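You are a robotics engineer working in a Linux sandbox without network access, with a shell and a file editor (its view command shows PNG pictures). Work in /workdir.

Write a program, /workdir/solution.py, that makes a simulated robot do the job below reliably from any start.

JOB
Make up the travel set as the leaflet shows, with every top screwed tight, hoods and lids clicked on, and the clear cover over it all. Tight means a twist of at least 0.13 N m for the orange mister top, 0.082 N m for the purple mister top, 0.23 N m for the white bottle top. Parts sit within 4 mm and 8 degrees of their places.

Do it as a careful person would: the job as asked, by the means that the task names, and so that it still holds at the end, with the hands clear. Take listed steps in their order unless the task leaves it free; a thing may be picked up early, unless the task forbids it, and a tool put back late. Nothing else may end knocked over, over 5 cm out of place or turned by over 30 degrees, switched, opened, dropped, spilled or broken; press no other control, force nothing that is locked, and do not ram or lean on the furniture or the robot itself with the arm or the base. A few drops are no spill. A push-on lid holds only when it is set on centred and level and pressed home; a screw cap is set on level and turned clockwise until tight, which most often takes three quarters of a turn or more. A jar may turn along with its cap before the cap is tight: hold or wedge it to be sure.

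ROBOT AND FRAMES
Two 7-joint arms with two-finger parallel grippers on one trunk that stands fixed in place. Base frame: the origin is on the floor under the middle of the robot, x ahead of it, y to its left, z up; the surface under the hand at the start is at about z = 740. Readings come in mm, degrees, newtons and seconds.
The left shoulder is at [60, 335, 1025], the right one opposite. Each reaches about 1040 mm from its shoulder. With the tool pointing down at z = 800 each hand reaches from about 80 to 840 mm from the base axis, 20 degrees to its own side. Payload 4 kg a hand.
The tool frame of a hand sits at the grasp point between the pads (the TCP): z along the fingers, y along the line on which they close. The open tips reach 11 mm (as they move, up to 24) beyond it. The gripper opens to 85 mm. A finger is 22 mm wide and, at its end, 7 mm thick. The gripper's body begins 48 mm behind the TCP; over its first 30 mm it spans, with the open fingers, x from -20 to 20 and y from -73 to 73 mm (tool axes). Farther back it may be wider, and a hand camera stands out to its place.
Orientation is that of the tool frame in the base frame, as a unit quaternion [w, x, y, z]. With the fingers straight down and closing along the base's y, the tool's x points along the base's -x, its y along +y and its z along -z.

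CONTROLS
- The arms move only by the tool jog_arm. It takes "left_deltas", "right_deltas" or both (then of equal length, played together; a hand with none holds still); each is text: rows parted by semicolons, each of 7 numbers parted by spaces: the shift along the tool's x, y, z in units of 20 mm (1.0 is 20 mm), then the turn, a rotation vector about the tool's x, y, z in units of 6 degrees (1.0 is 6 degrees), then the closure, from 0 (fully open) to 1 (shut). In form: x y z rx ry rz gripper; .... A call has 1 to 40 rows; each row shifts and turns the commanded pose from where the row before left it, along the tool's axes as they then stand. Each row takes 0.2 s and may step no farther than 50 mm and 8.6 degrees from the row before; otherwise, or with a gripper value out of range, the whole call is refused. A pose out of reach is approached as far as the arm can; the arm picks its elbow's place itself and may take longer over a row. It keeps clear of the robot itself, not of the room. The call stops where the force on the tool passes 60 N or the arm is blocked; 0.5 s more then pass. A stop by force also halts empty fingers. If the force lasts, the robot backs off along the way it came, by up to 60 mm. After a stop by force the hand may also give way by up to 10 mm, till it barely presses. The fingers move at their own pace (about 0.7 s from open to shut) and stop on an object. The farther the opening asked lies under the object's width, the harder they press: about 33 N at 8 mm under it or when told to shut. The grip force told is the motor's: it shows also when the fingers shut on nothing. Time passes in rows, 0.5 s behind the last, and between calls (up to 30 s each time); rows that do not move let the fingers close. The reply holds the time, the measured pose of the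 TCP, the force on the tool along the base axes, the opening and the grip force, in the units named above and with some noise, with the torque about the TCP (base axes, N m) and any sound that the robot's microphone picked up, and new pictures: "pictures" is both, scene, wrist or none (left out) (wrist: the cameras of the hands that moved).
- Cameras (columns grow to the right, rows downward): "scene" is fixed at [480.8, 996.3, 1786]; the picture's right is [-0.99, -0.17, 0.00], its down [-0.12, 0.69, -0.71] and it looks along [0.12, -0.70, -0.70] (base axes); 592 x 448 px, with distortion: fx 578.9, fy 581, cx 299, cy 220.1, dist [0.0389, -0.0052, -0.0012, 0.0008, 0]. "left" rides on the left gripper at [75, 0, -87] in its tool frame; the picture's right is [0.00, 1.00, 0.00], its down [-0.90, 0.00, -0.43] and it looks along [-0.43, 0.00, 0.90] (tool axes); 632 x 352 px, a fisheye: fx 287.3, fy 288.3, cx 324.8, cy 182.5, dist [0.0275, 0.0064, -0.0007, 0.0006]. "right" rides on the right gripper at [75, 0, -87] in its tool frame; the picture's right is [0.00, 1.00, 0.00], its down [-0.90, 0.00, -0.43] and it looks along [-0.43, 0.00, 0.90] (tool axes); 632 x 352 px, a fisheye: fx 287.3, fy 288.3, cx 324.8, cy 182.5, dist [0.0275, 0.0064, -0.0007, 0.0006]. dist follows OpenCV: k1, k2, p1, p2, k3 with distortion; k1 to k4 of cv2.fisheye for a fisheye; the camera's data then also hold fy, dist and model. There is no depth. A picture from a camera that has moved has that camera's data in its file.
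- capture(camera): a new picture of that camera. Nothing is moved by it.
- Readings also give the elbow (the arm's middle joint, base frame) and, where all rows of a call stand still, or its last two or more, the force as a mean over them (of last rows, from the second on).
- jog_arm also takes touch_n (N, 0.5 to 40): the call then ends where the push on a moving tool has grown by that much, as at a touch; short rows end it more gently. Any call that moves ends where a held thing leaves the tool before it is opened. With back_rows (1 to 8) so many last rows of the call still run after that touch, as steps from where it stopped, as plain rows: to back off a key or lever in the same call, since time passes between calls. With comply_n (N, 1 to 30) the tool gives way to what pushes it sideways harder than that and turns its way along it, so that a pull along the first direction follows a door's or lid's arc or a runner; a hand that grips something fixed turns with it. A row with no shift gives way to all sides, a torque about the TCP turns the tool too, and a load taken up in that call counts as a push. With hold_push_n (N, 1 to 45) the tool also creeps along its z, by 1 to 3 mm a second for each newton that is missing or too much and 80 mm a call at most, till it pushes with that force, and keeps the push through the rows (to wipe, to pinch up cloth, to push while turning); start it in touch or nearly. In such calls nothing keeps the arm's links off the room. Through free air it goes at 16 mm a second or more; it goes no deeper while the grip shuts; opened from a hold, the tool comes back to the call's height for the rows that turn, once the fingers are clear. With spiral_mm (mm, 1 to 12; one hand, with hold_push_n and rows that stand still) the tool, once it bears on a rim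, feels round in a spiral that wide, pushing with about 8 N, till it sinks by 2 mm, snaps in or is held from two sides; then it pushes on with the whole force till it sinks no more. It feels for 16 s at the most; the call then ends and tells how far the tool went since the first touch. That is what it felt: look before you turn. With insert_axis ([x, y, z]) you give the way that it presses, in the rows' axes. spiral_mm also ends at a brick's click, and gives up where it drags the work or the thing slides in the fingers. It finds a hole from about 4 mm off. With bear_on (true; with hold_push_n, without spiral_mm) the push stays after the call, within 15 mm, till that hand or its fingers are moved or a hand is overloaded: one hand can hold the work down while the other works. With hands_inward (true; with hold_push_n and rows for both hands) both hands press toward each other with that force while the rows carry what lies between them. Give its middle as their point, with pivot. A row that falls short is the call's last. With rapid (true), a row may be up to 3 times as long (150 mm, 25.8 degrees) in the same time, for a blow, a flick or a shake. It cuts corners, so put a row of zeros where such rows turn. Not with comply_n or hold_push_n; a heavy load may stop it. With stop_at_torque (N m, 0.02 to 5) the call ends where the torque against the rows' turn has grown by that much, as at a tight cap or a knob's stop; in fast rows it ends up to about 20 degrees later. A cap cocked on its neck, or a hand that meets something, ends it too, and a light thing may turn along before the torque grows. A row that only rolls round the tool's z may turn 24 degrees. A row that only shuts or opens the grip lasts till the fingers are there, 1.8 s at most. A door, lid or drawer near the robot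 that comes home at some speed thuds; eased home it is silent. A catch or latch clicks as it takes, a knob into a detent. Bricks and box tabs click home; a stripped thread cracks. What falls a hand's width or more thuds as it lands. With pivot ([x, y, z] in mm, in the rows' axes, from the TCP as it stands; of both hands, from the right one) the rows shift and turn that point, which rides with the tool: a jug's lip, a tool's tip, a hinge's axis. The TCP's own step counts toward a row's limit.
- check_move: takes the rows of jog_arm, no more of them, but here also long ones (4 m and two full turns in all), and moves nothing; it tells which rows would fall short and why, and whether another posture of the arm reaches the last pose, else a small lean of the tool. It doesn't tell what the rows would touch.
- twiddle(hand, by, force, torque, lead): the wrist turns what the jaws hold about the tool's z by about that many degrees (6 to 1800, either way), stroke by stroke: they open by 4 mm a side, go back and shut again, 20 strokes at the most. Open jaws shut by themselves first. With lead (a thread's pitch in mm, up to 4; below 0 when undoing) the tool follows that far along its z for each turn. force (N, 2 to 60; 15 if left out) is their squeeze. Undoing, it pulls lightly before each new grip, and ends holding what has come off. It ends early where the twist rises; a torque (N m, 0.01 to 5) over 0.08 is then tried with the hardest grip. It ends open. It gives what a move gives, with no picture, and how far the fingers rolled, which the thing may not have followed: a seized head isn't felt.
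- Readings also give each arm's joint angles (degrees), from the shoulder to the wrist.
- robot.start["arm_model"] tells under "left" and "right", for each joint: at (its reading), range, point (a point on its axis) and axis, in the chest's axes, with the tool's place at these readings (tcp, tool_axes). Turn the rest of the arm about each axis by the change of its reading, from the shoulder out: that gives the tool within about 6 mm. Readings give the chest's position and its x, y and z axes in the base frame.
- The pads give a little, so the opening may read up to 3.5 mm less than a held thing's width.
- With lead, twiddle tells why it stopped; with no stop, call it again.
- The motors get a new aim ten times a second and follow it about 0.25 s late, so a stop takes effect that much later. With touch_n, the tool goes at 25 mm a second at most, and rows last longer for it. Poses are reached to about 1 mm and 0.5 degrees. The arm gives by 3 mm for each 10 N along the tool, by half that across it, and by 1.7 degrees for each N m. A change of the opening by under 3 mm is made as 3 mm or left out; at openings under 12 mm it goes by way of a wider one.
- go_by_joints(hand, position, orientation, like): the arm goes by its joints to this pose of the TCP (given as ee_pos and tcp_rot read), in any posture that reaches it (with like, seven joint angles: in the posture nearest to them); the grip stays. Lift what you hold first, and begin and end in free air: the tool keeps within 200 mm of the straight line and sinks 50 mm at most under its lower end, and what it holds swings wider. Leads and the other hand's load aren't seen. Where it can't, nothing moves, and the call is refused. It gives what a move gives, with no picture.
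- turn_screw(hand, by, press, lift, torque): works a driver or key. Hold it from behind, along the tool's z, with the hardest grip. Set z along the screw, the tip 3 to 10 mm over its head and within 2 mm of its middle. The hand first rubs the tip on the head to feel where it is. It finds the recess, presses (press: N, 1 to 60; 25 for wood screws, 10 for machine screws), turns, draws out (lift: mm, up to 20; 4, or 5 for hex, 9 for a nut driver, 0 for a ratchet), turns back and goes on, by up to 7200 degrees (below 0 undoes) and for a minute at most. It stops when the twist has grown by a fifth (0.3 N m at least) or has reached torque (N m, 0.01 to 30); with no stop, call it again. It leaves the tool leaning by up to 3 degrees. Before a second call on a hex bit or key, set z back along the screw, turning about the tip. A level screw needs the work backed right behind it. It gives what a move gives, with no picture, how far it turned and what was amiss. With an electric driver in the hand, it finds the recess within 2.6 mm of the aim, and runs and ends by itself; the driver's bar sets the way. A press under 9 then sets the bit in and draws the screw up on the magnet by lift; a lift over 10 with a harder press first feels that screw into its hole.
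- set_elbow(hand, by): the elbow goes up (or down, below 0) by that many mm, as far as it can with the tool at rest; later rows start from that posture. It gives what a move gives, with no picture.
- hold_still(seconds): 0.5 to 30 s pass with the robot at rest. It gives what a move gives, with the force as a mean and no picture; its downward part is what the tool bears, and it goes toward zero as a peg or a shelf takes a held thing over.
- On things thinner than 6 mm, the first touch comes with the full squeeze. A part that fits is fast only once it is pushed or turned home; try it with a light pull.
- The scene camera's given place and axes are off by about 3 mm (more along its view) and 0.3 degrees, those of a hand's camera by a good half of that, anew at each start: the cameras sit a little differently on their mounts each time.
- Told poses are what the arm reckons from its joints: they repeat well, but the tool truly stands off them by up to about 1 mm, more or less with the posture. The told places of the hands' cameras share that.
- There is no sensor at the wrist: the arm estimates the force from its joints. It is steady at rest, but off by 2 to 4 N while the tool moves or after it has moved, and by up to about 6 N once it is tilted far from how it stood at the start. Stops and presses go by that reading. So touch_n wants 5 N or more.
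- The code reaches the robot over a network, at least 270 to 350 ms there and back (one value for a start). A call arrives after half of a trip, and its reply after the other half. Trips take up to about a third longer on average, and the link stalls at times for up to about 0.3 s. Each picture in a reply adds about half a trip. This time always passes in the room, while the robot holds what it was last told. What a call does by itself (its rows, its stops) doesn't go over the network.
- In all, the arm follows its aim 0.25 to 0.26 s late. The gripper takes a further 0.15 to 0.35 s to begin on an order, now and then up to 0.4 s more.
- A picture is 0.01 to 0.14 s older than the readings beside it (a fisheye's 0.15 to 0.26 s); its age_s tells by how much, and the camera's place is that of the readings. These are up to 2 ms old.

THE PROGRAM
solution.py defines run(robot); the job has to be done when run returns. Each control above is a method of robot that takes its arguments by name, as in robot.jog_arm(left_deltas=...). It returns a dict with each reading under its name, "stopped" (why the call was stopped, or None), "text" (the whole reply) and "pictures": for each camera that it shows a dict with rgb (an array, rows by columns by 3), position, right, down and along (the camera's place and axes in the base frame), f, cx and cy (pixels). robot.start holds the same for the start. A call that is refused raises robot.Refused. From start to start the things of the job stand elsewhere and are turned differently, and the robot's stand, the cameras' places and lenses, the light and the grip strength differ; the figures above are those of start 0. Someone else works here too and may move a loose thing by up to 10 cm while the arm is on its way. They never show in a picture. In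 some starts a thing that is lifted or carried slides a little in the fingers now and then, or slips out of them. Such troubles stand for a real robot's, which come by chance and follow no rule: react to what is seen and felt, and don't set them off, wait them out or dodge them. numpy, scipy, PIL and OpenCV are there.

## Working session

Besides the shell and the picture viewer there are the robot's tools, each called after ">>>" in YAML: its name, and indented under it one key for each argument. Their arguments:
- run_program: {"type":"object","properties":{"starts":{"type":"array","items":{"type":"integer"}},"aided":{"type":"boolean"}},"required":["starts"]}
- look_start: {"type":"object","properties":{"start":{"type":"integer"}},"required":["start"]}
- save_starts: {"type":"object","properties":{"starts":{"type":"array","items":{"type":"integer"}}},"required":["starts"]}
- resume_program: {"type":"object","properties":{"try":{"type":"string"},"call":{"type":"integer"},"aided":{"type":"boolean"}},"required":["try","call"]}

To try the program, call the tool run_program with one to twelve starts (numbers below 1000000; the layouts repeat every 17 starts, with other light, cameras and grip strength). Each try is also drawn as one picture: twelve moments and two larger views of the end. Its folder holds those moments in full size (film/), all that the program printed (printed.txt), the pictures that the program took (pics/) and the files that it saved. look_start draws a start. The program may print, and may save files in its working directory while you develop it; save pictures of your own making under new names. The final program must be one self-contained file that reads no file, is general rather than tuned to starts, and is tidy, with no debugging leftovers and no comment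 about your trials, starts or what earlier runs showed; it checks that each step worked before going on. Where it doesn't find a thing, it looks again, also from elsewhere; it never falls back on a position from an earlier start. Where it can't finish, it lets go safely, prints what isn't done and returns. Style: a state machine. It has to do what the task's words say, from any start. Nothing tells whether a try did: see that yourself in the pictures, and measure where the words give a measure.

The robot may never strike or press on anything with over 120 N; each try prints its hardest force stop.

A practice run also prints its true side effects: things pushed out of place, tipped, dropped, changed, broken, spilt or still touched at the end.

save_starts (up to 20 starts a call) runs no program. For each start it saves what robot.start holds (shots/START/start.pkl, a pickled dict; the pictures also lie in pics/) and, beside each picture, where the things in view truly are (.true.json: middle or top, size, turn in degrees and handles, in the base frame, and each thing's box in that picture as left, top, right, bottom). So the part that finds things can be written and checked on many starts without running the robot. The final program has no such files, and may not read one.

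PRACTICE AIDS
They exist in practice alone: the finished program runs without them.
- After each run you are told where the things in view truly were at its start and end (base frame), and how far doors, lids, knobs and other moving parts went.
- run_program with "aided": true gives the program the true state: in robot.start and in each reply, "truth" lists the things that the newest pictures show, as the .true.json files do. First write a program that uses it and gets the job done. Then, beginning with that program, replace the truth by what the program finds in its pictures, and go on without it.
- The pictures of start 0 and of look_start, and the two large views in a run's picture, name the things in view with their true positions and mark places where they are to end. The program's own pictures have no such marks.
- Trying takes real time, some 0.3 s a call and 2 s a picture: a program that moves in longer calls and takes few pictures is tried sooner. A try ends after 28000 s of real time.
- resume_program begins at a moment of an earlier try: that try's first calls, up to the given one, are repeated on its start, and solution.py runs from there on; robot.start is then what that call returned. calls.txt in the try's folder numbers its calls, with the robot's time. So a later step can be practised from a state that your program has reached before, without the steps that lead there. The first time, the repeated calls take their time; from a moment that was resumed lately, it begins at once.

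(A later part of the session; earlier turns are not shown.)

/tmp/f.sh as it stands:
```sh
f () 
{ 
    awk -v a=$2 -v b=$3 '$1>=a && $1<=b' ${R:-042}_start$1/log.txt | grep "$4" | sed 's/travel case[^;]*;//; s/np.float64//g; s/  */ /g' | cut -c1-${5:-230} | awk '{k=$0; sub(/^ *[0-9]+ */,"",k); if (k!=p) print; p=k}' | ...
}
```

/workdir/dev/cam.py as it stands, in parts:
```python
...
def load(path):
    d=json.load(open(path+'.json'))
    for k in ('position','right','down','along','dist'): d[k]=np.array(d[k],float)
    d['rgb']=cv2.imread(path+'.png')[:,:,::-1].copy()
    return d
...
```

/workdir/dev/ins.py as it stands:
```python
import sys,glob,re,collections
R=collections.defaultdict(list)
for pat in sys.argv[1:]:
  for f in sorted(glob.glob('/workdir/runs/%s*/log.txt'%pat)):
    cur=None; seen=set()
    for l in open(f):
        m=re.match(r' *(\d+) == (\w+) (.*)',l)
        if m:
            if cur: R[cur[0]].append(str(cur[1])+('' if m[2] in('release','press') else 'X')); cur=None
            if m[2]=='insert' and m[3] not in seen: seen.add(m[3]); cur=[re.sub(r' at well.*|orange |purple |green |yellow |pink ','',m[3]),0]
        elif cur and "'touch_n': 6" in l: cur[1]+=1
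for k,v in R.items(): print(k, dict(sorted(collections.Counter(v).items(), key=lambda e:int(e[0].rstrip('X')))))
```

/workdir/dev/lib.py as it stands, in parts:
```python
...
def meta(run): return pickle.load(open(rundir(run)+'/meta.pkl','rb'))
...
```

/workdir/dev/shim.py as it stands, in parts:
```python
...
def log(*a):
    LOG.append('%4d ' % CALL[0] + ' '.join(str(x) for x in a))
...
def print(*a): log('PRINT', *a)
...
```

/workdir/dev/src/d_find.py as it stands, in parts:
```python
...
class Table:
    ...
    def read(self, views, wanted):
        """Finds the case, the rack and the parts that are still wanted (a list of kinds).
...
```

```bash
cd /workdir; cat dev/src/a_head.py | sed -n 1,149p; for v in src_v1 src_v2 src_v3; do ls -d dev/$v 2>/dev/null && grep -n "FUNNEL: Grasp" dev/$v/f_plan.py; done; ls dev | tr '\n' ' '
```

```text
"""Makes up the travel set: bottles, tops, hoods, pots, lids and tools go into the case, the cover over them.

Lengths are in mm, angles in degrees, forces in N. A hand's attitude is given by its heading (where the
fingers point, seen from above), its lean from the vertical and its roll about the heading.
"""
import contextlib
import copy
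import functools
import itertools
import math
from dataclasses import dataclass, replace

import cv2
import numpy as np
from scipy.spatial import cKDTree
from scipy.spatial.transform import Rotation

TABLE, TABLE_EDGE = 740.0, 495.0
UP = np.array([0.0, 0.0, 1.0])
HANDS = ('left', 'right')
TRAVEL_HEIGHT = 950.0


class Trouble(Exception):
    """A step did not go as it should."""


class Knock(Trouble):
    """A hand or its load has run into something."""


# ---------------------------------------------------------------------------------------------- geometry

def turn(angle):
    c, s = math.cos(math.radians(angle)), math.sin(math.radians(angle))
    return np.array([[c, -s, 0.0], [s, c, 0.0], [0.0, 0.0, 1.0]])


def attitude(heading, lean, roll=0.0):
    """Tool axes, with the camera on the upper, far side of the fingers."""
    (c, cr), (s, sr) = np.cos(np.radians((lean, roll))), np.sin(np.radians((lean, roll)))
    return turn(heading) @ np.array([[c, 0.0, s], [-s * sr, -cr, c * sr], [s * cr, -sr, -c * cr]])


def swung(axis):
    """The shortest rotation that brings the vertical onto an axis."""
    spin, c, s = turn(azimuth(axis)), axis[2], math.hypot(axis[0], axis[1])
    return spin @ np.array([[c, 0.0, s], [0.0, 1.0, 0.0], [-s, 0.0, c]]) @ spin.T


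def pitch_of(axis, heading):
    """How far an axis leans from the vertical toward a heading."""
    return math.degrees(math.atan2(turn(heading)[:, 0] @ axis, axis[2]))


def azimuth(vector):
    return math.degrees(math.atan2(vector[1], vector[0]))


def unit(vectors):
    return vectors / (np.linalg.norm(vectors, axis=-1, keepdims=True) + 1e-9)


def wrap(angle, period=360.0):
    return (angle + period / 2) % period - period / 2


def point(xy, z):
    return np.array([xy[0], xy[1], z], float)


def apart(a, b):
    return math.hypot(a[0] - b[0], a[1] - b[1])


def circle(radius, height, count=48):
    """Points of a level circle round the z axis, and the tangents at them."""
    a = np.linspace(0, 2 * np.pi, count, endpoint=False)
    c, s = np.cos(a), np.sin(a)
    return np.stack([radius * c, radius * s, np.full(count, float(height))], 1), np.stack([-s, c, 0 * a], 1)


def line(a, b, pitch=3.0):
    """Points along a straight edge, short of its ends, and the tangents at them."""
    a, b = np.array(a, float), np.array(b, float)
    length = np.linalg.norm(b - a)
    t = np.linspace(1.2, length - 1.2, max(2, int(length / pitch)))[:, None] / length
    return a + t * (b - a), np.tile((b - a) / length, (len(t), 1))


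def joined(edges):
    return np.vstack([e[0] for e in edges]), np.vstack([e[1] for e in edges])


def rectangle(length, width, height, pitch=3.0):
    corners = [(u * length / 2, v * width / 2, height) for u, v in ((-1, -1), (1, -1), (1, 1), (-1, 1))]
    return joined([line(corners[i - 1], corners[i], pitch) for i in range(4)])


# ----------------------------------------------------------------------------------------------- gripper

# The point between the finger tips lies this far beyond the TCP. The camera's place is given from that point.
GRIP_DEPTH = 12.0
CAMERA = np.array([75.0, 0.0, -87.0 - GRIP_DEPTH])


def finger_links(opening):
    """The links of one finger: outline in the tool's (y, z) plane and half width along x."""
    y = opening / 2
    tip = math.sqrt(57.5 ** 2 - (y - 5.7) ** 2) - 33
    swing = math.radians(40) - math.asin((y - 5.7) / 57.5)
    elbow = np.array([30.6 + 31.8 * math.cos(swing - 0.13), -83.5 + 31.8 * math.sin(swing - 0.13)])
    knuckle = np.array([y + 25.5, tip - 51])
    inner = np.array([y + 7.5, tip - 44.5])
    return [
        ([(y, tip), (y + 7.3, tip), (y + 7.3, tip - 38), (y, tip - 38)], 11.0),
        ([(y + 7, tip - 17), (y + 12, tip - 22), (y + 15, tip - 36), (y + 7, tip - 38)], 9.0),
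        ([(y + 2, tip - 38), (y + 14, tip - 36), knuckle + (3, 5.5), knuckle + (6, 0), knuckle + (0, -6),
          inner + (-4, -6)], 13.5),
        ([knuckle + (0, 6), knuckle + (6, 2), elbow + (6, 0), elbow + (-6, 0), knuckle + (-6, 0)], 10.0),
        ([inner + (0, 6), inner + (6, 2), (19, -79), (7, -77), inner + (-6, 2)], 19.5),
        ([elbow + (6, 0), (37, -90), (25, -83), elbow + (-4, 5)], 10.0)]


def finger_corners(opening):
    """Corner points, in the tool frame, of each link of both fingers."""
    return [np.array([(x, side * y, z) for y, z in outline for x in (-half, half)])
            for outline, half in finger_links(opening) for side in (-1, 1)]


def prism(outline, half, pitch=6.0):
    """Points (a, b, c) on a prism: its outline is given in (a, b), and c runs from -half to half."""
    outline = np.array(outline, float)
    rim = np.vstack([np.linspace(a, b, math.ceil(apart(a, b) / pitch), endpoint=False)
                     for a, b in zip(outline, np.roll(outline, -1, 0))])
    return np.vstack([np.column_stack([rim, np.full(len(rim), c)]) for c in np.linspace(-half, half, 2 + int(half / 6))])


@functools.cache
def hand_points(opening):
    """Points, in the tool frame, all over the fingers, the body, the wrist and the camera."""
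    palm = ([(-22, -48), (22, -48), (38, -78), (38, -96), (-38, -96), (-38, -78)], 19.0)
    fittings = (([(-55, -78), (-30, -78), (-30, -118), (-55, -118)], 18.0),
                ([(62, -95), (91, -80), (101, -100), (72, -114), (38, -124), (38, -112)], 14.0),
                ([(38, -136), (84, -136), (84, -160), (38, -160)], 46.0))
    parts = [prism(*link)[:, (2, 0, 1)] * (1, side, 1) for link in finger_links(opening) for side in (-1, 1)]
    parts += [prism(*palm)[:, (2, 0, 1)]] + [prism(*fitting)[:, (0, 2, 1)] for fitting in fittings]
    parts += [circle(38 if z > -190 else 48, z, 24)[0] for z in range(-96, -330, -14)]
    return np.vstack(parts)
dev/src_v1
24:          LID: Grasp(17, 45, (25, 32, 39, 15, 5)), FUNNEL: Grasp(52, 11, (25, 32, 18, 8)),
dev/src_v2
24:          LID: Grasp(17, 45, (25, 32, 39, 15, 5)), FUNNEL: Grasp(52, 11, (25, 32, 18, 8)),
dev/src_v3
75:          FUNNEL: Grasp(11, (36, 54), 52, (25, 32, 18, 8), (0, 35, 110), rings=0),
bang.sh base.py cam.py data.py drops.pkl e1.py e10.py e11.py e12.py e13.py e14.py e15.py e16.py e2.py e3.py e4.py e5.py e6.py e7.py e8.py e9.py gt44.pkl ins.py lib.py mk.py mont.py p.py par.sh pr.py rep.py shim.py slides.py src src_v1 src_v2 src_v3 stat.py t1.py t6.py t_dist.py t_drop.py t_exam.py t_fall.py t_fit.py t_fit2.py t_held.py t_held2.py t_held3.py t_hood.py t_ladder.py t_plan.py t_read.py t_side.py t_slide.py t_stuck.py t_wide.py tw.py worlds.pkl x1.py x2.py x3.py x4.py x5.py x6.py 
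```

```bash
cd /workdir; for r in 038 039 041 042 043 045; do echo $r $(python dev/ins.py $r | grep funnel); done; cd runs; for d in 038* 039* 041* 042* 043* 045*; do n=$(grep -c "== insert funnel" $d/log.txt 2>/dev/null); [ "$n" -ge 1 ] 2>/dev/null && awk -v d=$d '/== insert funnel/{on=1;k=0;s=""; next} on&&/==/{if(k>1||$3!="release")print d, $1, $3, k, s; on=0} on&&/touch_n.: 6/{k++; match($0,/\[[^]]*\]/); t=substr($0,RSTART,RLENGTH); gsub(/ +/," ",t); s=s" "t}' $d/log.txt | cut -c1-260; done
```

```text
038 funnel {'1': 12}
039 funnel {'1': 8, '17X': 2}
041 funnel {'1': 8, '17X': 2, '31X': 1}
042 funnel {'1': 9, '1X': 1}
043 funnel {'1X': 2, '1': 8}
045 funnel {'1X': 4, '1': 8}
039_start1 729 recover 17  [682.8 24.9 823. ] [682.4 25.6 822.3] [682.4 26.4 822.6] [682.2 26.9 822.3] [681. 26.3 822.2] [681.1 24.8 822.6] [682.2 24.7 823.3] [684. 25.4 822.5] [683.8 26.7 822.2] [682.8 27.2 822.9] [682.3 27.5 822.7] [681.1 26.4 822.5] [680.3 
039_start1 823 recover 17  [678.6 27.2 821.3] [679. 27.6 820.8] [678.9 27.7 820.8] [679. 28.9 822.5] [677.3 28.4 822.5] [677.3 27. 822.9] [678.2 27.4 822.2] [680.2 26.8 822.4] [680.1 27.8 822. ] [679.2 28.5 821.6] [678. 29.1 821.5] [677.4 29.4 821.2] [676.9 27
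039_start15 726 recover 17  [705.3 5.9 820.7] [706. 6.4 820.5] [705.6 6. 819.6] [705. 7.4 820.8] [703.7 6.9 820.9] [704.2 5.4 820.3] [705. 5.4 820.3] [706.3 6.1 820.6] [707.4 6.5 820.9] [706.5 7.5 820.8] [704.2 7.4 820.8] [704.5 7.3 820. ] [704. 7.1 820.6] [70
039_start15 829 recover 17  [701.1 6.9 820.3] [702.9 7.7 819.9] [702.5 7.7 819.9] [701.7 8.7 820.1] [699.8 7.4 820.4] [701.1 7. 820.3] [701.5 6.1 820.1] [703.5 7.3 820.1] [703.2 8.9 819.6] [702.3 8.7 819.4] [701.3 8.9 820.1] [701.1 8.5 818.4] [700.7 8. 818.3] 
041_start6 2573 recover 31  [673.3 10. 820.5] [674.3 10.5 820.3] [674.3 11.1 820.1] [673. 11.5 820.1] [672.8 10.7 820.2] [672.9 10.1 820.2] [674. 10.6 821.1] [674.9 10.6 821. ] [674.6 10.9 821.1] [674.8 12.3 820.4] [673.9 11.6 821.3] [672.6 11.1 820.9] [672. 1
041_start6 2798 recover 31  [674.2 9.5 821.2] [675.1 9.8 821. ] [674.9 10.7 823.5] [673. 11.4 823.9] [673.6 10.7 823.8] [673.8 10. 823.6] [673.9 8.9 823.8] [675.7 10. 823.9] [675.9 10.9 823.8] [674.1 10.4 823.4] [674.1 12.4 823.5] [672.9 12. 823.2] [672.6 11. 
041_start8 1110 recover 17  [640.5 22. 820.5] [642.1 21.9 821.1] [642.1 22.6 821.1] [641.2 23.3 821.2] [640.8 23.2 821.4] [640.2 21.6 820.6] [641.6 21.5 821. ] [643.4 22. 820.9] [642.9 22.8 821.3] [641.9 24. 821.3] [640.9 23.7 821.2] [641.1 23.6 820.4] [640. 2
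041_start9 1179 recover 17  [639.4 7.2 820.1] [639.1 6. 819.7] [638.2 7.2 819.5] [638.1 8. 819.6] [637.5 7.7 819.3] [637.3 5.9 819.2] [638.2 6.2 820.6] [640.6 6.5 820.3] [639. 7.2 819.8] [639.3 7.8 819.4] [638. 8.6 818.6] [636.7 8. 818.4] [636.1 7.3 818.2] [63
042_start15 1474 recover 1  [705.2 5.8 819.7]
042_start15 1502 recover 1  [703.7 8.7 818.7]
042_start15 1578 recover 7  [705.6 7.6 820.5] [706.2 6.3 820.5] [705.8 6.3 820.5] [705.1 7.2 820.5] [704.8 7.2 820.2] [704.8 6.7 820.2] [705.2 6.1 820.3]
042_start15 1647 recover 7  [704.2 6.8 821. ] [704.7 5.3 819.4] [704.8 6.9 820.7] [704.6 6.6 820.4] [703.1 6.3 820.4] [703.3 6.2 820.1] [704. 5.9 820. ]
042_start15 1678 recover 0 
042_start15 1746 recover 7  [704.3 8. 819.3] [704.6 7.2 819.7] [705.5 7.7 819.4] [704.3 8.9 818.7] [703.3 8.4 818.9] [703. 7. 819.5] [704.6 7.2 819.3]
042_start15 1773 recover 0 
042_start15 1844 give_up 7  [704.4 5.6 817.1] [705.2 5.2 816.4] [705.1 6.2 818.9] [704.3 7.2 819.5] [703.2 6.6 819. ] [703.4 6. 818.7] [704.6 5.3 818.1]
043_start26 598 recover 1  [639.6 3.5 821.8]
043_start33 629 recover 1  [697.5 14.5 821.6]
045_start38 688 recover 1  [691.5 29.5 820.8]
045_start38 713 recover 1  [690.7 29.2 820.5]
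045_start40 869 recover 1  [676.2 6.7 821.6]
045_start40 904 recover 1  [677.8 6.8 821.4]
045_start40 969 recover 7  [678.3 7.2 822.2] [678. 7. 822.] [677.7 7.4 822.4] [676.9 7.5 822.4] [675.8 8.2 823.4] [675.8 8.1 823.3] [678. 6.6 822.1]
045_start40 1034 recover 7  [677.7 6.7 821.6] [678.4 6.3 821.2] [677.4 7.3 822. ] [676.9 7.3 822. ] [676.9 7.3 822.4] [677.1 7.1 822.2] [678.2 6.2 821.3]
045_start40 1099 recover 6  [677.1 6.9 821.3] [677.4 6.5 821.2] [677.6 6.7 821.3] [677.5 6.9 821.6] [676.6 7.6 822.2] [676.8 7.3 821.7]
045_start40 1210 recover 7  [677.9 7.4 822.1] [677.7 6.8 821.8] [677.7 7.2 822. ] [676.5 7.8 822.6] [676.5 8.1 822.7] [676.9 7.7 822.5] [677.5 7.2 822.3]
045_start40 1279 recover 7  [677.4 7.1 822.3] [678.1 7.1 822.2] [677.9 7.2 822.4] [677.3 8. 823.1] [676.8 8. 823.1] [676.9 7.2 823.2] [678.2 6.9 822.2]
045_start40 1348 give_up 7  [679.1 6.7 821.2] [678.5 6.2 821.5] [678. 7. 822.] [677.3 7.6 822.4] [676.6 8.2 822.8] [678.1 6.8 822. ] [678.6 7. 822.1]
045_start42 842 recover 1  [642.1 17.8 821.7]
045_start47 827 recover 1  [689.5 11.1 821.5]
045_start47 854 recover 1  [690.6 10.3 822. ]
045_start47 918 recover 7  [689.1 11.5 821. ] [689.8 11.1 820.8] [689.1 12.3 820.5] [689.1 13.5 820.3] [688.4 12.4 820.4] [688. 11.3 820.4] [688.8 11.2 820.5]
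```

```bash
cd /workdir; cat > dev/t_fun.py <<'E'
import re,glob,sys,math
rows=[]
for f in sorted(glob.glob('/workdir/runs/0[34][0-9]_*/log.txt')):
    if f.split('/')[-2]<'038': continue
    L=open(f).read().split('\n')
    for i,l in enumerate(L):
        if '== insert funnel' in l:
            pre='\n'.join(L[i-5:i]); 
            t=re.search(r'travel funnel \[(-?\d+), (-?\d+)\] y(-?\d+) t(\d+)',pre); c=re.search(r'travel case \[(-?\d+), (-?\d+)\] y(-?\d+)',pre)
            ft=re.search(r'fit funnel\((.*?)\) -> funnel\((.*?)\)',pre); cs=re.search(r'case case\(([-\d.]+),([-\d.]+),[-\d.]+ y([-\d.]+)',pre)
            j=i+1; P=[]
            while ' == ' not in L[j]:
                m=re.search(r'jog (\w) \d+s \[ *([-\d.]+) +([-\d.]+) +([-\d.]+) *\] h([-\d.]+) l([-\d.]+) r([-\d.]+) F \[(.*?)\] o ([\d.]+) ([\d.]+)',L[j])
                if m: P.append((m,'touch_n\': 6' in L[j]))
                j+=1
            k=[n for n,(m,tt) in enumerate(P) if tt]
            if not k or not ft: continue
            a,b=P[k[0]-1][0],P[k[0]][0]
            ok='release' in L[j] and len(k)==1
            x0,y0=map(float,ft[1].split(',')[:2]); x1,y1=map(float,ft[2].split(',')[:2])
            h=math.radians(float(a[5])); d=lambda dx,dy:(dx*math.cos(h)+dy*math.sin(h),-dx*math.sin(h)+dy*math.cos(h))
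            rel=(int(t[3])-int(c[3])) if t and c else None
            rows.append((ok,f.split('/')[-2][:3]+'_'+f.split('/')[-2][9:],a[1],float(a[5]),float(a[6]),float(a[7]),rel,*d(x1-x0,y1-y0),*d(float(b[2])-float(a[2]),float(b[3])-float(a[3])),float(b[4]),float(a[9]),float(a[10]),ft[2].split('ax')[-1]))
for r in sorted(rows,key=lambda r:(r[0],r[1])): print(int(r[0]),'%-7s %s h%4.0f l%.1f r%4.1f rel %4s fit %4.1f %4.1f drift %4.1f %4.1f z%.0f o%.1f g%.0f %s'%r[1:])
E
python dev/t_fun.py
```

```text
0 039_1   l h -26 l25.0 r-0.3 rel  -67 fit  0.4 -0.1 drift  0.6  0.1 z823 o11.2 g24 -0.3,0.5
0 039_1   l h -27 l43.8 r 0.1 rel  -82 fit -0.0  0.1 drift  0.4  0.2 z821 o10.9 g23 0.1,-0.2
0 039_15  l h -27 l25.7 r-0.0 rel  -63 fit -1.0  0.2 drift  0.3 -0.2 z821 o11.7 g27 0.3,-0.4
0 039_15  l h -27 l42.8 r-0.2 rel  -51 fit -1.3  0.1 drift  0.5 -0.2 z820 o11.2 g26 0.2,-0.2
0 041_6   l h -28 l24.4 r 0.1 rel    0 fit  0.1  0.2 drift  0.3  0.1 z820 o11.2 g28 -0.5,-0.0
0 041_6   l h -28 l24.3 r 0.1 rel   31 fit  0.2  0.2 drift  0.3 -0.3 z821 o10.9 g30 -0.5,0.5
0 041_8   l h -28 l26.1 r-0.2 rel    3 fit -0.5  0.1 drift  0.1 -0.8 z820 o11.3 g30 0.5,-0.4
0 041_9   l h -30 l24.3 r 0.2 rel  -20 fit  0.3  0.1 drift  1.1 -0.4 z820 o11.6 g28 -0.5,0.5
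0 042_15  l h -27 l24.3 r 0.1 rel  -63 fit  0.2  0.3 drift  0.9 -0.5 z820 o10.9 g26 -0.8,0.3
0 042_15  l h -27 l26.0 r-0.2 rel  -15 fit -0.3  0.2 drift -0.5  1.0 z819 o11.2 g21 0.4,-0.3
0 042_15  l h -27 l25.7 r 0.2 rel  -11 fit -1.3  0.1 drift -0.0  0.9 z820 o11.2 g24 0.6,-0.4
0 042_15  l h -27 l25.9 r 0.2 rel   -6 fit -0.4 -0.0 drift  0.5 -0.5 z821 o11.2 g24 0.9,-0.1
0 042_15  l h -27 l25.4 r-0.4 rel   16 fit  0.0  0.1 drift  0.4  0.4 z819 o11.2 g24 0.5,-0.2
0 042_15  l h -27 l25.7 r-0.1 rel   -6 fit -0.1  0.3 drift  1.1 -1.5 z817 o10.9 g24 0.5,-0.0
0 043_26  l h -30 l24.4 r-0.1 rel  -20 fit  0.2  0.0 drift  0.6 -0.0 z822 o11.2 g33 -0.6,0.4
0 043_33  l h -27 l25.6 r-0.2 rel  -22 fit -0.7  0.1 drift  0.4 -0.5 z822 o11.2 g32 0.8,-0.2
0 045_38  l h -26 l25.4 r 0.2 rel   -7 fit  0.4 -0.5 drift -0.2 -0.2 z821 o11.2 g30 0.3,-0.0
0 045_38  l h -26 l25.4 r 0.3 rel    2 fit  0.1 -0.5 drift  0.1 -0.9 z820 o10.8 g26 0.4,-0.1
0 045_40  l h -28 l25.5 r-0.4 rel  -19 fit -1.6  0.5 drift  1.1  0.1 z822 o11.3 g32 0.7,-0.2
0 045_40  l h -28 l24.4 r 0.1 rel  -35 fit  0.1  0.3 drift  0.8 -0.5 z821 o10.8 g29 -0.7,0.2
0 045_40  l h -28 l25.6 r 0.5 rel  -47 fit -0.1  0.3 drift  2.1  0.8 z822 o10.8 g30 0.6,-0.4
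0 045_40  l h -28 l24.2 r-0.1 rel  -45 fit  0.5  0.1 drift  1.4 -0.5 z822 o10.8 g32 -0.9,-0.0
0 045_40  l h -28 l25.9 r-0.2 rel  -32 fit -0.4  0.0 drift  0.9 -1.1 z821 o10.8 g33 0.5,-0.3
0 045_40  l h -28 l26.0 r 0.1 rel   42 fit  0.0  0.0 drift  1.7  0.1 z822 o10.8 g32 0.7,-0.2
0 045_40  l h -28 l25.8 r 0.2 rel   41 fit  0.0  0.0 drift  0.3 -0.8 z822 o10.8 g32 0.4,-0.2
0 045_40  l h -28 l24.2 r-0.0 rel   50 fit  0.2  0.5 drift  2.1  0.1 z821 o10.8 g26 -1.0,0.2
0 045_42  l h -29 l26.2 r-0.1 rel    3 fit -0.1  0.2 drift  0.7 -0.3 z822 o11.2 g29 0.6,-0.3
0 045_47  l h -27 l25.3 r 0.2 rel  -35 fit -0.8  0.2 drift  1.0 -0.3 z822 o11.6 g35 0.2,-0.2
0 045_47  l h -27 l25.7 r 0.0 rel  -33 fit -1.7  0.5 drift  1.0 -0.0 z822 o11.6 g29 0.2,-0.0
0 045_47  l h -27 l25.7 r 0.2 rel  -30 fit -0.4  0.0 drift  0.7  0.2 z821 o11.6 g34 0.3,-0.2
1 038_10  l h -26 l25.2 r-0.2 rel  -45 fit  0.1  0.4 drift -0.1  0.1 z809 o11.5 g29 0.4,-0.4
1 038_11  l h -25 l25.3 r 0.3 rel   -9 fit -1.1 -0.3 drift  0.9  0.0 z810 o11.1 g39 0.5,-0.3
1 038_12  l h -25 l25.5 r 0.1 rel  -18 fit -0.8  0.1 drift  0.1  0.6 z810 o11.6 g28 0.5,-0.4
1 038_13  l h -27 l25.1 r-0.0 rel  -20 fit -0.1  0.4 drift  0.1  0.4 z810 o10.8 g26 -0.6,0.3
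1 038_14  l h -27 l24.4 r 0.1 rel  -40 fit  0.2  0.4 drift  0.2  0.2 z810 o11.5 g37 -0.6,0.1
1 038_15  l h -27 l25.8 r 0.2 rel  -55 fit -1.2  0.2 drift  0.3 -0.3 z810 o11.2 g24 0.6,-0.2
1 038_16  l h -27 l24.4 r 0.0 rel  -22 fit  0.4  0.2 drift  0.0 -0.7 z811 o11.2 g38 -0.6,0.4
1 038_5   l h -26 l24.3 r 0.2 rel  -18 fit  0.4 -0.2 drift  0.0  0.1 z810 o11.5 g27 -0.8,0.6
1 038_6   l h -28 l25.8 r-0.0 rel  -19 fit -0.4  0.0 drift  0.3  0.3 z810 o11.2 g35 0.7,-0.2
1 038_7   l h -24 l25.7 r 0.0 rel   -5 fit  0.0  0.0 drift  0.9 -0.4 z810 o11.8 g34 0.6,-0.2
1 038_8   l h -28 l25.9 r-0.1 rel   -9 fit  0.3  0.1 drift  0.6  0.1 z810 o10.8 g31 0.7,-0.6
1 038_9   l h -29 l25.9 r-0.2 rel  -21 fit -0.2 -0.0 drift  0.8  0.2 z810 o11.2 g27 0.7,-0.9
1 039_15  l h -27 l25.2 r 0.2 rel  -47 fit -0.7  0.3 drift  0.7 -0.4 z810 o10.9 g22 0.7,-0.2
1 039_17  l h -26 l25.4 r 0.1 rel  -34 fit  0.2  0.1 drift  0.7 -0.1 z810 o11.2 g25 0.6,-0.1
1 039_18  l h -26 l25.5 r-0.0 rel  -66 fit -1.3  0.2 drift  0.6  0.4 z809 o11.6 g33 0.5,-0.5
1 039_20  l h -28 l25.1 r 0.1 rel  -10 fit -0.0 -0.1 drift -0.0 -0.1 z811 o10.8 g36 0.6,-0.3
1 039_21  l h -26 l25.4 r 0.0 rel   -7 fit  0.2 -0.2 drift -0.4  0.0 z809 o11.1 g29 0.8,-0.1
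1 039_23  l h -28 l24.5 r 0.0 rel  -19 fit  0.2 -0.1 drift  0.5  0.1 z809 o11.2 g34 -0.5,0.3
1 039_24  l h -25 l25.7 r-0.1 rel   -6 fit -0.3 -0.1 drift  0.0  0.2 z810 o11.7 g26 0.7,-0.2
1 039_3   l h -28 l25.4 r 0.1 rel  -43 fit  0.2  0.1 drift  0.2  0.0 z810 o11.3 g32 0.6,-0.3
1 039_4   l h -25 l24.2 r 0.1 rel   -6 fit  0.5 -0.1 drift -0.1  0.2 z810 o11.2 g29 -0.5,0.5
1 041_10  l h -26 l25.2 r 0.1 rel  -35 fit -0.2  0.0 drift  0.2  0.1 z810 o11.5 g32 0.7,-0.1
1 041_11  l h -25 l25.3 r-0.1 rel   -1 fit  0.0 -0.3 drift  0.7 -0.4 z809 o10.8 g35 0.3,-0.0
1 041_12  l h -24 l25.5 r-0.0 rel  -15 fit -0.0  0.1 drift  0.5  1.1 z810 o11.2 g28 0.7,-0.2
1 041_13  l h -27 l24.2 r-0.2 rel  -67 fit  0.2  0.1 drift  0.1 -0.3 z810 o10.8 g25 -0.5,0.3
1 041_14  l h -27 l25.8 r 0.4 rel    5 fit -0.0  0.1 drift  0.3  1.1 z810 o11.2 g34 0.6,-0.2
1 041_2   l h -27 l25.9 r 0.2 rel  -24 fit -1.7 -0.3 drift  0.4  0.2 z810 o11.5 g30 0.5,-0.9
1 041_5   l h -26 l24.1 r-0.0 rel    1 fit  0.9 -0.2 drift -0.0 -0.4 z810 o10.7 g27 -0.8,0.5
1 041_6   l h -28 l24.5 r-0.0 rel   33 fit  0.9 -0.1 drift  0.1 -0.2 z809 o10.9 g28 -0.5,0.6
1 041_7   l h -25 l25.5 r 0.1 rel    2 fit -1.4  0.5 drift  0.1  0.0 z809 o11.0 g34 0.3,-0.3
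1 041_8   r h  32 l24.4 r 0.1 rel  -13 fit  0.4  0.3 drift  0.2 -0.3 z810 o11.5 g36 -0.3,-0.9
1 041_9   r h  31 l24.2 r-0.2 rel   -3 fit  0.7  0.0 drift  0.5  0.1 z810 o11.2 g33 -0.7,-0.2
1 042_1   l h -27 l25.9 r-0.1 rel  -38 fit -0.3  0.1 drift  0.2  0.0 z810 o11.2 g27 0.7,-0.3
1 042_16  l h -27 l25.7 r-0.2 rel  -31 fit  0.4  0.4 drift  0.2  0.7 z809 o11.5 g34 0.5,-0.3
1 042_17  l h -27 l24.5 r 0.2 rel  -34 fit  0.5  0.0 drift  0.0  0.1 z810 o11.2 g27 -0.8,0.3
1 042_20  l h -27 l25.2 r-0.1 rel  -43 fit -0.8 -0.2 drift  0.5  0.1 z810 o11.2 g35 0.2,-0.1
1 042_22  l h -26 l25.5 r 0.3 rel   -9 fit -0.2 -0.1 drift  0.7  0.4 z809 o11.2 g24 0.4,-0.2
1 042_23  l h -28 l25.8 r-0.1 rel  164 fit  0.0 -0.1 drift -0.0 -0.4 z810 o11.2 g33 0.7,-0.3
1 042_24  l h -25 l25.3 r 0.3 rel  -13 fit  0.2  0.3 drift  0.9  0.2 z810 o11.7 g26 0.3,-0.1
1 042_25  l h -29 l25.5 r 0.1 rel  -29 fit -0.1  0.0 drift -0.2  0.4 z810 o11.5 g33 0.5,-0.3
1 042_3   l h -27 l25.9 r-0.0 rel  -43 fit  0.0  0.4 drift  1.2 -0.1 z810 o11.3 g31 0.3,-0.2
1 043_26  r h  30 l25.2 r-0.2 rel  -17 fit -1.0  0.2 drift  0.5 -0.7 z810 o11.6 g39 0.6,0.3
1 043_28  l h -24 l25.7 r 0.1 rel   -8 fit  0.1  0.4 drift  0.2  0.2 z810 o11.2 g24 0.4,-0.7
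1 043_29  l h -24 l24.5 r-0.3 rel  -43 fit  0.5 -0.1 drift -0.0 -0.2 z811 o10.9 g36 -0.6,0.3
1 043_30  l h -27 l25.0 r-0.4 rel  -35 fit -0.9  0.1 drift  0.4  0.0 z810 o11.7 g36 0.5,-0.4
1 043_31  l h -27 l25.6 r-0.0 rel  -40 fit -0.7 -0.1 drift  0.5 -0.4 z810 o11.3 g22 0.4,-0.4
1 043_32  l h -28 l25.8 r 0.1 rel  -65 fit -1.0  0.0 drift  0.0 -0.1 z811 o11.3 g40 0.6,-0.6
1 043_33  l h -26 l25.9 r-0.2 rel  -19 fit -0.2  0.1 drift  0.6 -0.6 z810 o11.2 g40 0.5,-0.4
1 043_35  l h -26 l25.8 r-0.2 rel  -65 fit -1.1 -0.1 drift -0.1  0.3 z810 o11.5 g28 0.9,-0.5
1 043_36  l h -27 l24.1 r 0.2 rel  -24 fit  0.3 -0.3 drift -0.2 -0.0 z810 o11.5 g32 -0.4,0.5
1 043_37  l h -27 l25.7 r-0.0 rel  -51 fit -1.1 -0.0 drift  0.1 -0.3 z811 o10.8 g31 1.0,-0.2
1 045_38  l h -26 l25.7 r 0.4 rel    3 fit -0.0  0.1 drift  0.4  0.1 z810 o10.8 g30 0.6,-0.3
1 045_39  l h -26 l25.8 r 0.3 rel  -11 fit  0.4 -0.5 drift  0.2  0.1 z810 o11.2 g23 0.8,-0.4
1 045_41  l h -25 l24.5 r 0.1 rel   -6 fit  0.1  0.2 drift  0.5  0.3 z810 o11.2 g26 -0.3,-0.0
1 045_42  r h  31 l25.8 r 0.1 rel    5 fit  0.2  0.1 drift  0.7 -0.1 z809 o10.8 g35 0.7,0.1
1 045_43  l h -30 l25.7 r-0.0 rel  -21 fit  0.1 -0.0 drift -0.5 -0.1 z810 o11.3 g38 0.9,-0.4
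1 045_44  l h -26 l24.4 r-0.2 rel  -37 fit  0.4 -0.1 drift  0.0  0.4 z809 o11.6 g28 -0.6,-0.0
1 045_45  l h -25 l25.0 r 0.2 rel   -8 fit -0.2 -0.1 drift  0.5  0.7 z810 o11.2 g32 0.0,-0.4
1 045_46  l h -25 l24.1 r-0.2 rel  -43 fit  0.3  0.0 drift  0.1  0.0 z810 o10.9 g30 -0.7,0.6
1 045_47  l h -27 l25.0 r 0.0 rel  -21 fit  0.3  0.1 drift  0.3  0.9 z810 o10.8 g30 0.1,-0.0
1 045_48  l h -27 l25.6 r-0.1 rel  -35 fit -0.3 -0.3 drift -0.2 -0.2 z810 o11.6 g28 0.6,-0.1
1 045_49  l h -28 l25.9 r 0.2 rel  -63 fit  0.1 -0.2 drift  0.6  0.8 z810 o11.3 g25 0.6,-0.2
```

```bash
cd /workdir; ls shots | head -30 | tr '\n' ' '; python - <<'E'
import json,glob
for s in (6,15,10,12):
    f=sorted(glob.glob('/workdir/shots/%d/pics/*scene*.true.json'%s))
    if not f: continue
    t=json.load(open(f[0])); t=t if isinstance(t,list) else t.get('things',t)
    for x in t:
        if 'funnel' in x['name'] or 'case' in x['name']: print(s,json.dumps(x)[:700])
E
cd runs; R=045; . /tmp/f.sh; f 40 850 870 '' 220 40;  python - <<'E'
import pickle
m=pickle.load(open('/workdir/runs/045_start40/meta.pkl','rb')); print([k for k in m['states'] if k>800])
E
```

```text
0 1 10 11 12 13 14 15 16 2 3 4 5 6 7 8 9 6 {"name": "travel case", "centre": [703.0, 32.0, 755.0], "size": [312.0, 136.0, 30.0], "yaw": -85.0, "tilt": 0, "foot_top_z": [740.0, 770.0], "box": [273, 158, 385, 275]}
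6 {"name": "travel funnel", "centre": [577.0, 276.0, 767.0], "size": [46.0, 46.0, 54.0], "yaw": -83.0, "tilt": 0, "foot_top_z": [740.0, 794.0], "box": [239, 145, 258, 161]}
6 {"name": "case cover", "centre": [673.0, 421.0, 806.0], "size": [310.0, 134.0, 132.0], "yaw": -11.0, "tilt": 0, "foot_top_z": [740.0, 872.0], "box": [246, 69, 339, 134]}
15 {"name": "travel case", "centre": [733.0, 24.0, 755.0], "size": [312.0, 136.0, 30.0], "yaw": -91.0, "tilt": 0, "foot_top_z": [740.0, 770.0], "box": [250, 185, 375, 270]}
15 {"name": "travel funnel", "centre": [545.0, 265.0, 767.0], "size": [46.0, 46.0, 54.0], "yaw": -128.0, "tilt": 0, "foot_top_z": [740.0, 794.0], "box": [181, 188, 200, 213]}
15 {"name": "case cover", "centre": [713.0, 425.0, 806.0], "size": [310.0, 134.0, 132.0], "yaw": 3.0, "tilt": 0, "foot_top_z": [740.0, 872.0], "box": [159, 111, 273, 190]}
10 {"name": "travel case", "centre": [708.0, 54.0, 755.0], "size": [312.0, 136.0, 30.0], "yaw": -77.0, "tilt": 0, "foot_top_z": [740.0, 770.0], "box": [252, 181, 314, 280]}
10 {"name": "travel funnel", "centre": [583.0, 296.0, 767.0], "size": [46.0, 46.0, 54.0], "yaw": -92.0, "tilt": 0, "foot_top_z": [740.0, 794.0], "box": [311, 301, 331, 322]}
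10 {"name": "case cover", "centre": [701.0, 440.0, 806.0], "size": [310.0, 134.0, 132.0], "yaw": 2.0, "tilt": 0, "foot_top_z": [740.0, 872.0], "box": [172, 316, 338, 409]}
12 {"name": "travel case", "centre": [722.0, 63.0, 755.0], "size": [312.0, 136.0, 30.0], "yaw": -92.0, "tilt": 0, "foot_top_z": [740.0, 770.0], "box": [183, 202, 314, 299]}
12 {"name": "travel funnel", "centre": [531.0, 300.0, 767.0], "size": [46.0, 46.0, 54.0], "yaw": -89.0, "tilt": 0, "foot_top_z": [740.0, 794.0], "box": [262, 326, 289, 362]}
12 {"name": "case cover", "centre": [668.0, 426.0, 806.0], "size": [310.0, 134.0, 132.0], "yaw": -6.0, "tilt": 0, "foot_top_z": [740.0, 872.0], "box": [51, 266, 264, 452]}
 850 . jog l 2421s [668.2 75.1 900.6] h-22.9 l36.8 r0.1 F [1.2, 0.9, -1.9] o 67.6 0.1 J 
 850 truth travel case [704, 32] y-85 t0 [740, 770]
 850 case case(703.4,31.9,740.0 y-84.6 ax0.0,0.0) s0.88
 850 fit pot lid(668.2,74.8,779.0 y-84.7 ax0.0,0.0) -> pot lid(668.7,75.5,779.1 y-84.7 ax-0.0,-0.0) top [668.69 75.5 790.08] s0.77
 850 PRINT done: pot lid at well 7
 850 == choose funnel at well 8
 850 plan left funnel(576.0,276.0,740.0 y0.0 ax0.0,0.0) take [576. 276. 792.] h-6.5 l25.0 r0.0 leave [674.6 7.1 810. ] h-28.1 l25.0 r0.0 Hold(lean=25, height=52, short=0.0) 
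 850 == approach funnel at well 8
 851 . jog l 2423s [667.9 75.5 949.8] h-22.9 l36.8 r0.1 F [-0.6, 1.1, -1.9] o 67.6 0.1 J 
 852 . go_ l 2426s [576. 276.5 950.6] h-6.8 l25.2 r0.1 F [0.3, 0.7, -1.0] o 67.6 0.0 J [-39 34 -67 107 55 44 -46] 
 853 . jog l 2428s [576.1 276.3 950.4] h-6.8 l25.2 r0.1 F [0.3, 0.8, -0.8] o 23.7 0.0 J 
 853 truth travel funnel [577, 276] y-83 t0 [740, 794]
 854 . jog l 2431s [575.4 275.5 815.1] h-6.1 l24.9 r-0.1 F [-0.4, 1.4, 0.0] o 23.7 0.1 J 
 854 truth travel funnel [577, 276] y-83 t0 [740, 794]
 854 fit funnel(577.8,276.2,740.0 y0.0 ax0.0,0.0) -> funnel(577.8,276.1,739.9 y0.0 ax0.0,-0.0) top [577.82 276.08 793.95] s0.55
 854 == grip funnel at well 8
 855 . jog l 2432s [577.2 275.3 813.5] h-6.1 l24.9 r-0.2 F [0.5, 2.5, 0.0] o 23.7 0.0 J 
 856 . jog l 2434s [576.5 275. 791. ] h-6.1 l24.9 r-0.2 F [0.9, 1.8, 0.2] o 23.7 0.1 J {'touch_n': 8} 
 857 . jog l 2436s [576.8 275. 791.2] h-6.1 l24.9 r-0.2 F [0.9, 2.1, 0.1] o 11.3 32.4 J 
 857 == aim funnel at well 8
 858 . jog l 2437s [577.5 275.9 802.9] h-6.1 l24.9 r-0.2 F [-0.7, 1.6, -1.3] o 11.3 32.0 J 
 859 . jog l 2442s [621.2 36.1 826.7] h-28.0 l24.8 r-0.2 F [-0.6, 2.3, -0.3] o 11.3 32.1 J 
 860 . jog l 2444s [621.2 36.3 826.8] h-28.0 l24.8 r-0.2 F [-0.7, 2.2, -0.1] o 11.3 31.9 J 
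 860 truth travel funnel [621, 36] y-104 t0 [775, 830]
 860 fit funnel(621.8,35.7,775.6 y-21.9 ax0.2,0.2) -> funnel(620.6,36.9,775.7 y-21.9 ax0.7,-0.2) top [621.22 36.68 829.68] s0.82
 860 case case(703.9,32.4,740.0 y-84.6 ax0.0,0.0) s0.87
 860 == insert funnel at well 8
 861 . jog l 2446s [672.7 5.2 826.9] h-28.1 l25.0 r-0.3 F [-3.8, -0.5, 2.1] o 11.3 31.3 J 
 862 . jog l 2448s [673.6 6.4 827.5] h-28.2 l25.6 r-0.3 F [-3.7, -1.2, 1.4] o 11.3 31.6 J 
 863 . jog l 2449s [675. 7.5 828.1] h-28.2 l25.5 r-0.0 F [-5.4, 0.3, 1.7] o 11.3 32.4 J 
 864 . jog l 2450s [676.4 8.3 823.9] h-28.2 l25.5 r0.1 F [-4.3, 0.9, 0.7] o 11.3 31.3 J 
 865 . jog l 2451s [676.3 7.8 823.7] h-28.2 l25.7 r0.4 F [-2.8, 1.6, 0.6] o 11.3 31.6 J 
 866 . jog l 2453s [675.9 7.2 823.8] h-27.7 l25.7 r0.4 F [-0.8, 2.1, -1.0] o 11.3 31.6 J 
 867 . jog l 2454s [675.2 7.1 823.7] h-28.3 l25.5 r-0.4 F [-0.3, 2.0, 0.0] o 11.3 31.9 J 
 868 . jog l 2456s [676.2 6.7 821.6] h-28.2 l25.5 r-0.4 F [-0.5, 2.2, 1.1] o 11.3 31.5 J {'touch_n': 6} ["stopped in row 4 (left hand): the force on the tool changed by as much as was asked; the commanded pose now lies o
 869 . jog l 2457s [675.4 7.8 827.7] h-28.2 l25.5 r-0.4 F [-0.6, 1.8, -1.8] o 11.3 32.0 J 
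 869 !! TROUBLE insert the funnel does not go in
 869 PRINT insert: the funnel does not go in
 869 == recover funnel at well 8
 869 == put_aside funnel at well 8
[801, 828, 850, 874, 881, 909, 916, 974, 981, 1039, 1046, 1114, 1121, 1133, 1139, 1152, 1158, 1215, 1222, 1284, 1291, 1368, 1389]
```

```bash
cd /workdir; cat dev/x5.py | head -40; grep -n "class Table" -A150 dev/src/d_find.py | sed -n 1,175p
```

```text
# experiment: whole job with deliberate drops and unpressed lids
import random
RND = [None]; DROPS = set(); UNPRESSED = set()
_init = Job.__init__
def init(self, robot):
    _init(self, robot)
    r = RND[0] = random.Random(int(abs(robot.start['left_ee_pos'][0]) * 10) + int(robot.start['pictures']['left']['rgb'].sum() % 1000))
    DROPS.update(r.sample(range(2, 19), 3) + [r.choice((0, 1))])
Job.__init__ = init
_carry = Job.carry
def carry(self, pose):
    i = STEPS.index(self.step); r = RND[0]
    if i not in DROPS: return _carry(self, pose)
    DROPS.discard(i)
    arm = self.arm; move = arm.move; rec = []
    arm.move = lambda *a, **k: rec.extend(a)
    try: _carry(self, pose)
    finally: del arm.move
    k = r.choice((1, r.randrange(1, len(rec)), r.randrange(1, len(rec))))
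    arm.move(rec[0], pace=10); arm.move(*rec[1:k + 1], pace=22, swing=5)
    at = self.carried.centre()
    try: arm.move(self.grasp.wide + 10, rest=6)
    except Trouble: pass
    log('!! DROP', i, at.round(0))
    raise Trouble('-')
Job.carry = carry
_press = Job.press
def press(self):
    i = STEPS.index(self.step)
    if i in UNPRESSED: UNPRESSED.discard(i); return self.release
    return _press(self)
Job.press = press
def give_up(self):
    log('!! GIVEUP', self.step); well = self.step.well
    if self.load and self.arm.holding:
        self.put_aside()
        if self.plan.end is self.goal: self.plan = replace(self.plan, leave=self.plan.take, end=self.part)
        self.set_down()
    self.load = None; self.clear_hands()
    self.todo = [s for s in self.todo if s.well != well and s.kind is not COVER]; self.progress = Progress()
301:class Table:
302-    """What is known of the things on the table."""
303-
304-    WHOLE = Chart((480, -500), (960, 620), 3)
305-    FRONT = Chart((490, -480), (860, 440), 2)
306-    REACHABLE = Chart((490, -520), (900, 520), 4)
307-
308-    def __init__(self):
309-        self.case = self.rack = None
310-        self.loose, self.placed, self.refuted = [], [], []
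311-
312-    def things(self, without=None):
313-        things = [self.case, self.rack] + self.loose + [thing for _, thing in self.placed]
314-        return [thing for thing in things if thing is not None and thing is not without]
315-
316-    def in_well(self, well):
317-        return [thing for at, thing in self.placed if at == well]
318-
319-    def well(self, well, case=None):
320-        case = case or self.case
321-        return case.xy if well is None else case.at(*WELLS[well][:2])
322-
323-    def move_case(self, case):
324-        self.case = case
325-        for well, thing in self.placed:
326-            thing.xy, thing.axis = self.well(well), tuple(UP)
327-
328-    def _fit_case(self, views, case, *reaches):
329-        """Fits the case by what its contents leave in sight."""
330-        contents = [replace(thing, xy=self.well(well, case)) for well, thing in self.placed if well is not None]
331-        return fit_case([view.without(contents, 1) for view in views], case, *reaches)
332-
333-    def find_case(self, views, chart):
334-        rough, _ = find_fixture(views, chart, CASE)
335-        if self.case:
336-            guesses = [self.case, replace(rough, yaw=self.case.yaw + wrap(rough.yaw - self.case.yaw, 180))]
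337-        else:
338-            guesses = [rough, replace(rough, yaw=rough.yaw - 180)]
339-        fits = [self._fit_case(sorted(views, key=lambda view: apart(view.origin, case.xy))[:4], case) for case in guesses]
340-        case, support = max(fits, key=lambda fit: fit[1])
341-        if support < 0.3:
342-            raise Trouble('the case is not to be seen')
343-        self.move_case(case)
344-
345-    def refine_case(self, view):
346-        """Brings the place of the case up to date from a close view."""
347-        case, support = self._fit_case([view], self.case)
348-        if support < 0.5:
349-            self.find_case([view], Chart.around(self.case.xy, 290, 3))
350-            case, support = self._fit_case([view], self.case)
351-        if support < 0.4:
352-            raise Trouble('the case is not to be seen')
353-        self.move_case(case)
354-
355-    def confirm_case(self, view):
356-        case, support = self._fit_case([view], self.case, (2.5, 1.5))
357-        if support < 0.45 or apart(case.xy, self.case.xy) > 4:
358-            raise Trouble('the case is not where it was seen')
359-
360-    def read(self, views, wanted):
361-        """Finds the case, the rack and the parts that are still wanted (a list of kinds).
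362-
363-        A part that doesn't stand where it stood before may have fallen, and is doubtful.
364-        """
365-        self.find_case(views, self.WHOLE)
366-        trusted = None if self.rack is None else [part for part in self.loose if part.in_order]
367-        self.loose = []
368-        bare = [view.without(self.things(self.rack)) for view in views]
369-        self._find_rack(bare, [kind for kind in RACK_HOLES if kind in wanted], trusted)
370-        cover, score = find_fixture(bare, self.WHOLE, COVER)
371-        covers = [cover] if COVER in wanted and score > 0.15 else []
372-        bare = [view.without([self.rack] + self.loose) for view in bare]
373-        self.loose += covers
374-        for kind in (kind for kind in LOOSE if kind in wanted):
375-            if kind is MISTER:
376-                bare = [view.without(covers) for view in bare]
377-            found = self._find_standing(bare, kind, wanted.count(kind), trusted)
378-            self.loose += found
379-            bare = [view.without(found) for view in bare]
380-        for kind in dict.fromkeys(wanted):
381-            if kind is not COVER and sum(part.kind is kind for part in self.loose) < wanted.count(kind):
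382-                part, score = Search(views, kind, self.things() + self.refuted).best(self.REACHABLE)
383-                if score > 0.008:
384-                    self.loose.append(replace(part, doubtful=True))
385-
386-    @staticmethod
387-    def _sifted(finds, trusted):
388-        """The parts among some finds (part, score). More is asked of those in new places."""
389-        for part, _ in finds:
390-            part.doubtful = trusted is not None and not any(old.kind is part.kind and apart(old.xy, part.xy) < 12 for old in trusted)
391-        return [part for part, score in finds if score > (0.04 if not part.doubtful else 0.06 if part.kind is MISTER else 0.12)]
392-
393-    def _find_rack(self, views, contents, trusted):
394-        rack, _ = find_fixture(views, self.WHOLE, RACK)
395-        if self.rack:
396-            yaws = [self.rack.yaw + wrap(rack.yaw - self.rack.yaw, 180)]
397-        else:
398-            yaws = [rack.yaw, rack.yaw - 180]
399-        options = []
400-        for turned in (replace(rack, yaw=yaw) for yaw in yaws):
401-            charts = [Chart.around(turned.at(RACK_HOLES[kind]), 14, 1) for kind in contents]
402-            peaks = [chart.peaks(evidence(views, chart, kind, kind.foot), 1, 1)[0] for chart, kind in zip(charts, contents)]
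403-            finds = [(Thing(kind, xy, kind.foot, turned.yaw), score) for kind, (xy, score) in zip(contents, peaks)]
404-            options.append((sum(score for _, score in finds), turned, finds))
405-        _, self.rack, finds = max(options, key=lambda option: option[0])
406-        self.loose += self._sifted(finds, trusted)
407-
408-    def _find_standing(self, views, kind, count, trusted):
409-        chart = self.FRONT
410-        score = evidence(views, chart, kind, TABLE)
411-        ground = np.stack([chart.x, chart.y, np.full_like(chart.x, TABLE + 1)], -1)
412-        for thing in self.things() + [thing for thing in self.refuted if thing.kind is kind]:
413-            score[thing.distance(ground) < kind.radius - 5] = 0
414-        return self._sifted([(Thing(kind, xy), value) for xy, value in chart.peaks(score, count, 2 * kind.radius - 2)], trusted)
415-
416-    def disturbed(self, view):
417-        """Whether a loose thing near the hand stands elsewhere than it did."""
418-        for thing in self.loose:
419-            if thing.kind is not COVER and thing.in_order and apart(thing.xy, view.origin) < 200:
420-                chart = Chart.around(thing.xy, 135, 2.5)
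421-                score = evidence([view.without(self.things(thing))], chart, thing.kind, thing.foot)
422-                score[chart.x < TABLE_EDGE + 8] = 0
423-                away = np.hypot(chart.x - thing.xy[0], chart.y - thing.xy[1])
424-                if score[away < 112].max() > max(0.1, 3 * score[away < 9].max()):
425-                    return True
426-        return False
427-
428-    def level_under(self, part):
429-        """The height of the table, the case's plate or the floor of a well, whichever is under a part."""
430-        for well, (_, _, radius, floor) in enumerate(WELLS):
431-            if apart(part.middle, self.well(well)) < max(0, radius - part.kind.radius) + 4:
432-                return floor
433-        return PLATE if self.case.distance(point(part.middle, TABLE)) < 0 else TABLE
434-
435-    def examine(self, views, part):
436-        """Finds out from some close views how a doubtful part stands or lies. Returns it as it is."""
437-        kind = part.kind
438-        self.loose.remove(part)
439-        search = Search(views, kind, self.things())
440-        found, score = search.best(Chart.around(part.middle, 70, 4))
441-        if score > 0.025:
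442-            in_hole = kind in STICKS and abs(found.axis[2]) > 0.95
443-            guesses = [found]
444-            if in_hole:
445-                foot = max(kind.foot, self.level_under(found))
446-                guesses = [Thing(kind, found.middle[:2], foot, yaw) for yaw in range(0, 180, 15)]
447-            elif abs(found.axis[2]) < 0.5:
448-                lying = Thing.about(kind, found.middle, unit(np.multiply(found.axis, (1, 1, 0))), found.yaw)
449-                guesses.append(lying.resting(self.level_under(found)))
450-            found, support = best_fit(search.views, guesses, (2, 2, 2, 4, 4, 8), pivot=search.centre)
451-        if score <= 0.025 or support < (0.3 if kind is MISTER or in_hole else 0.42):
```

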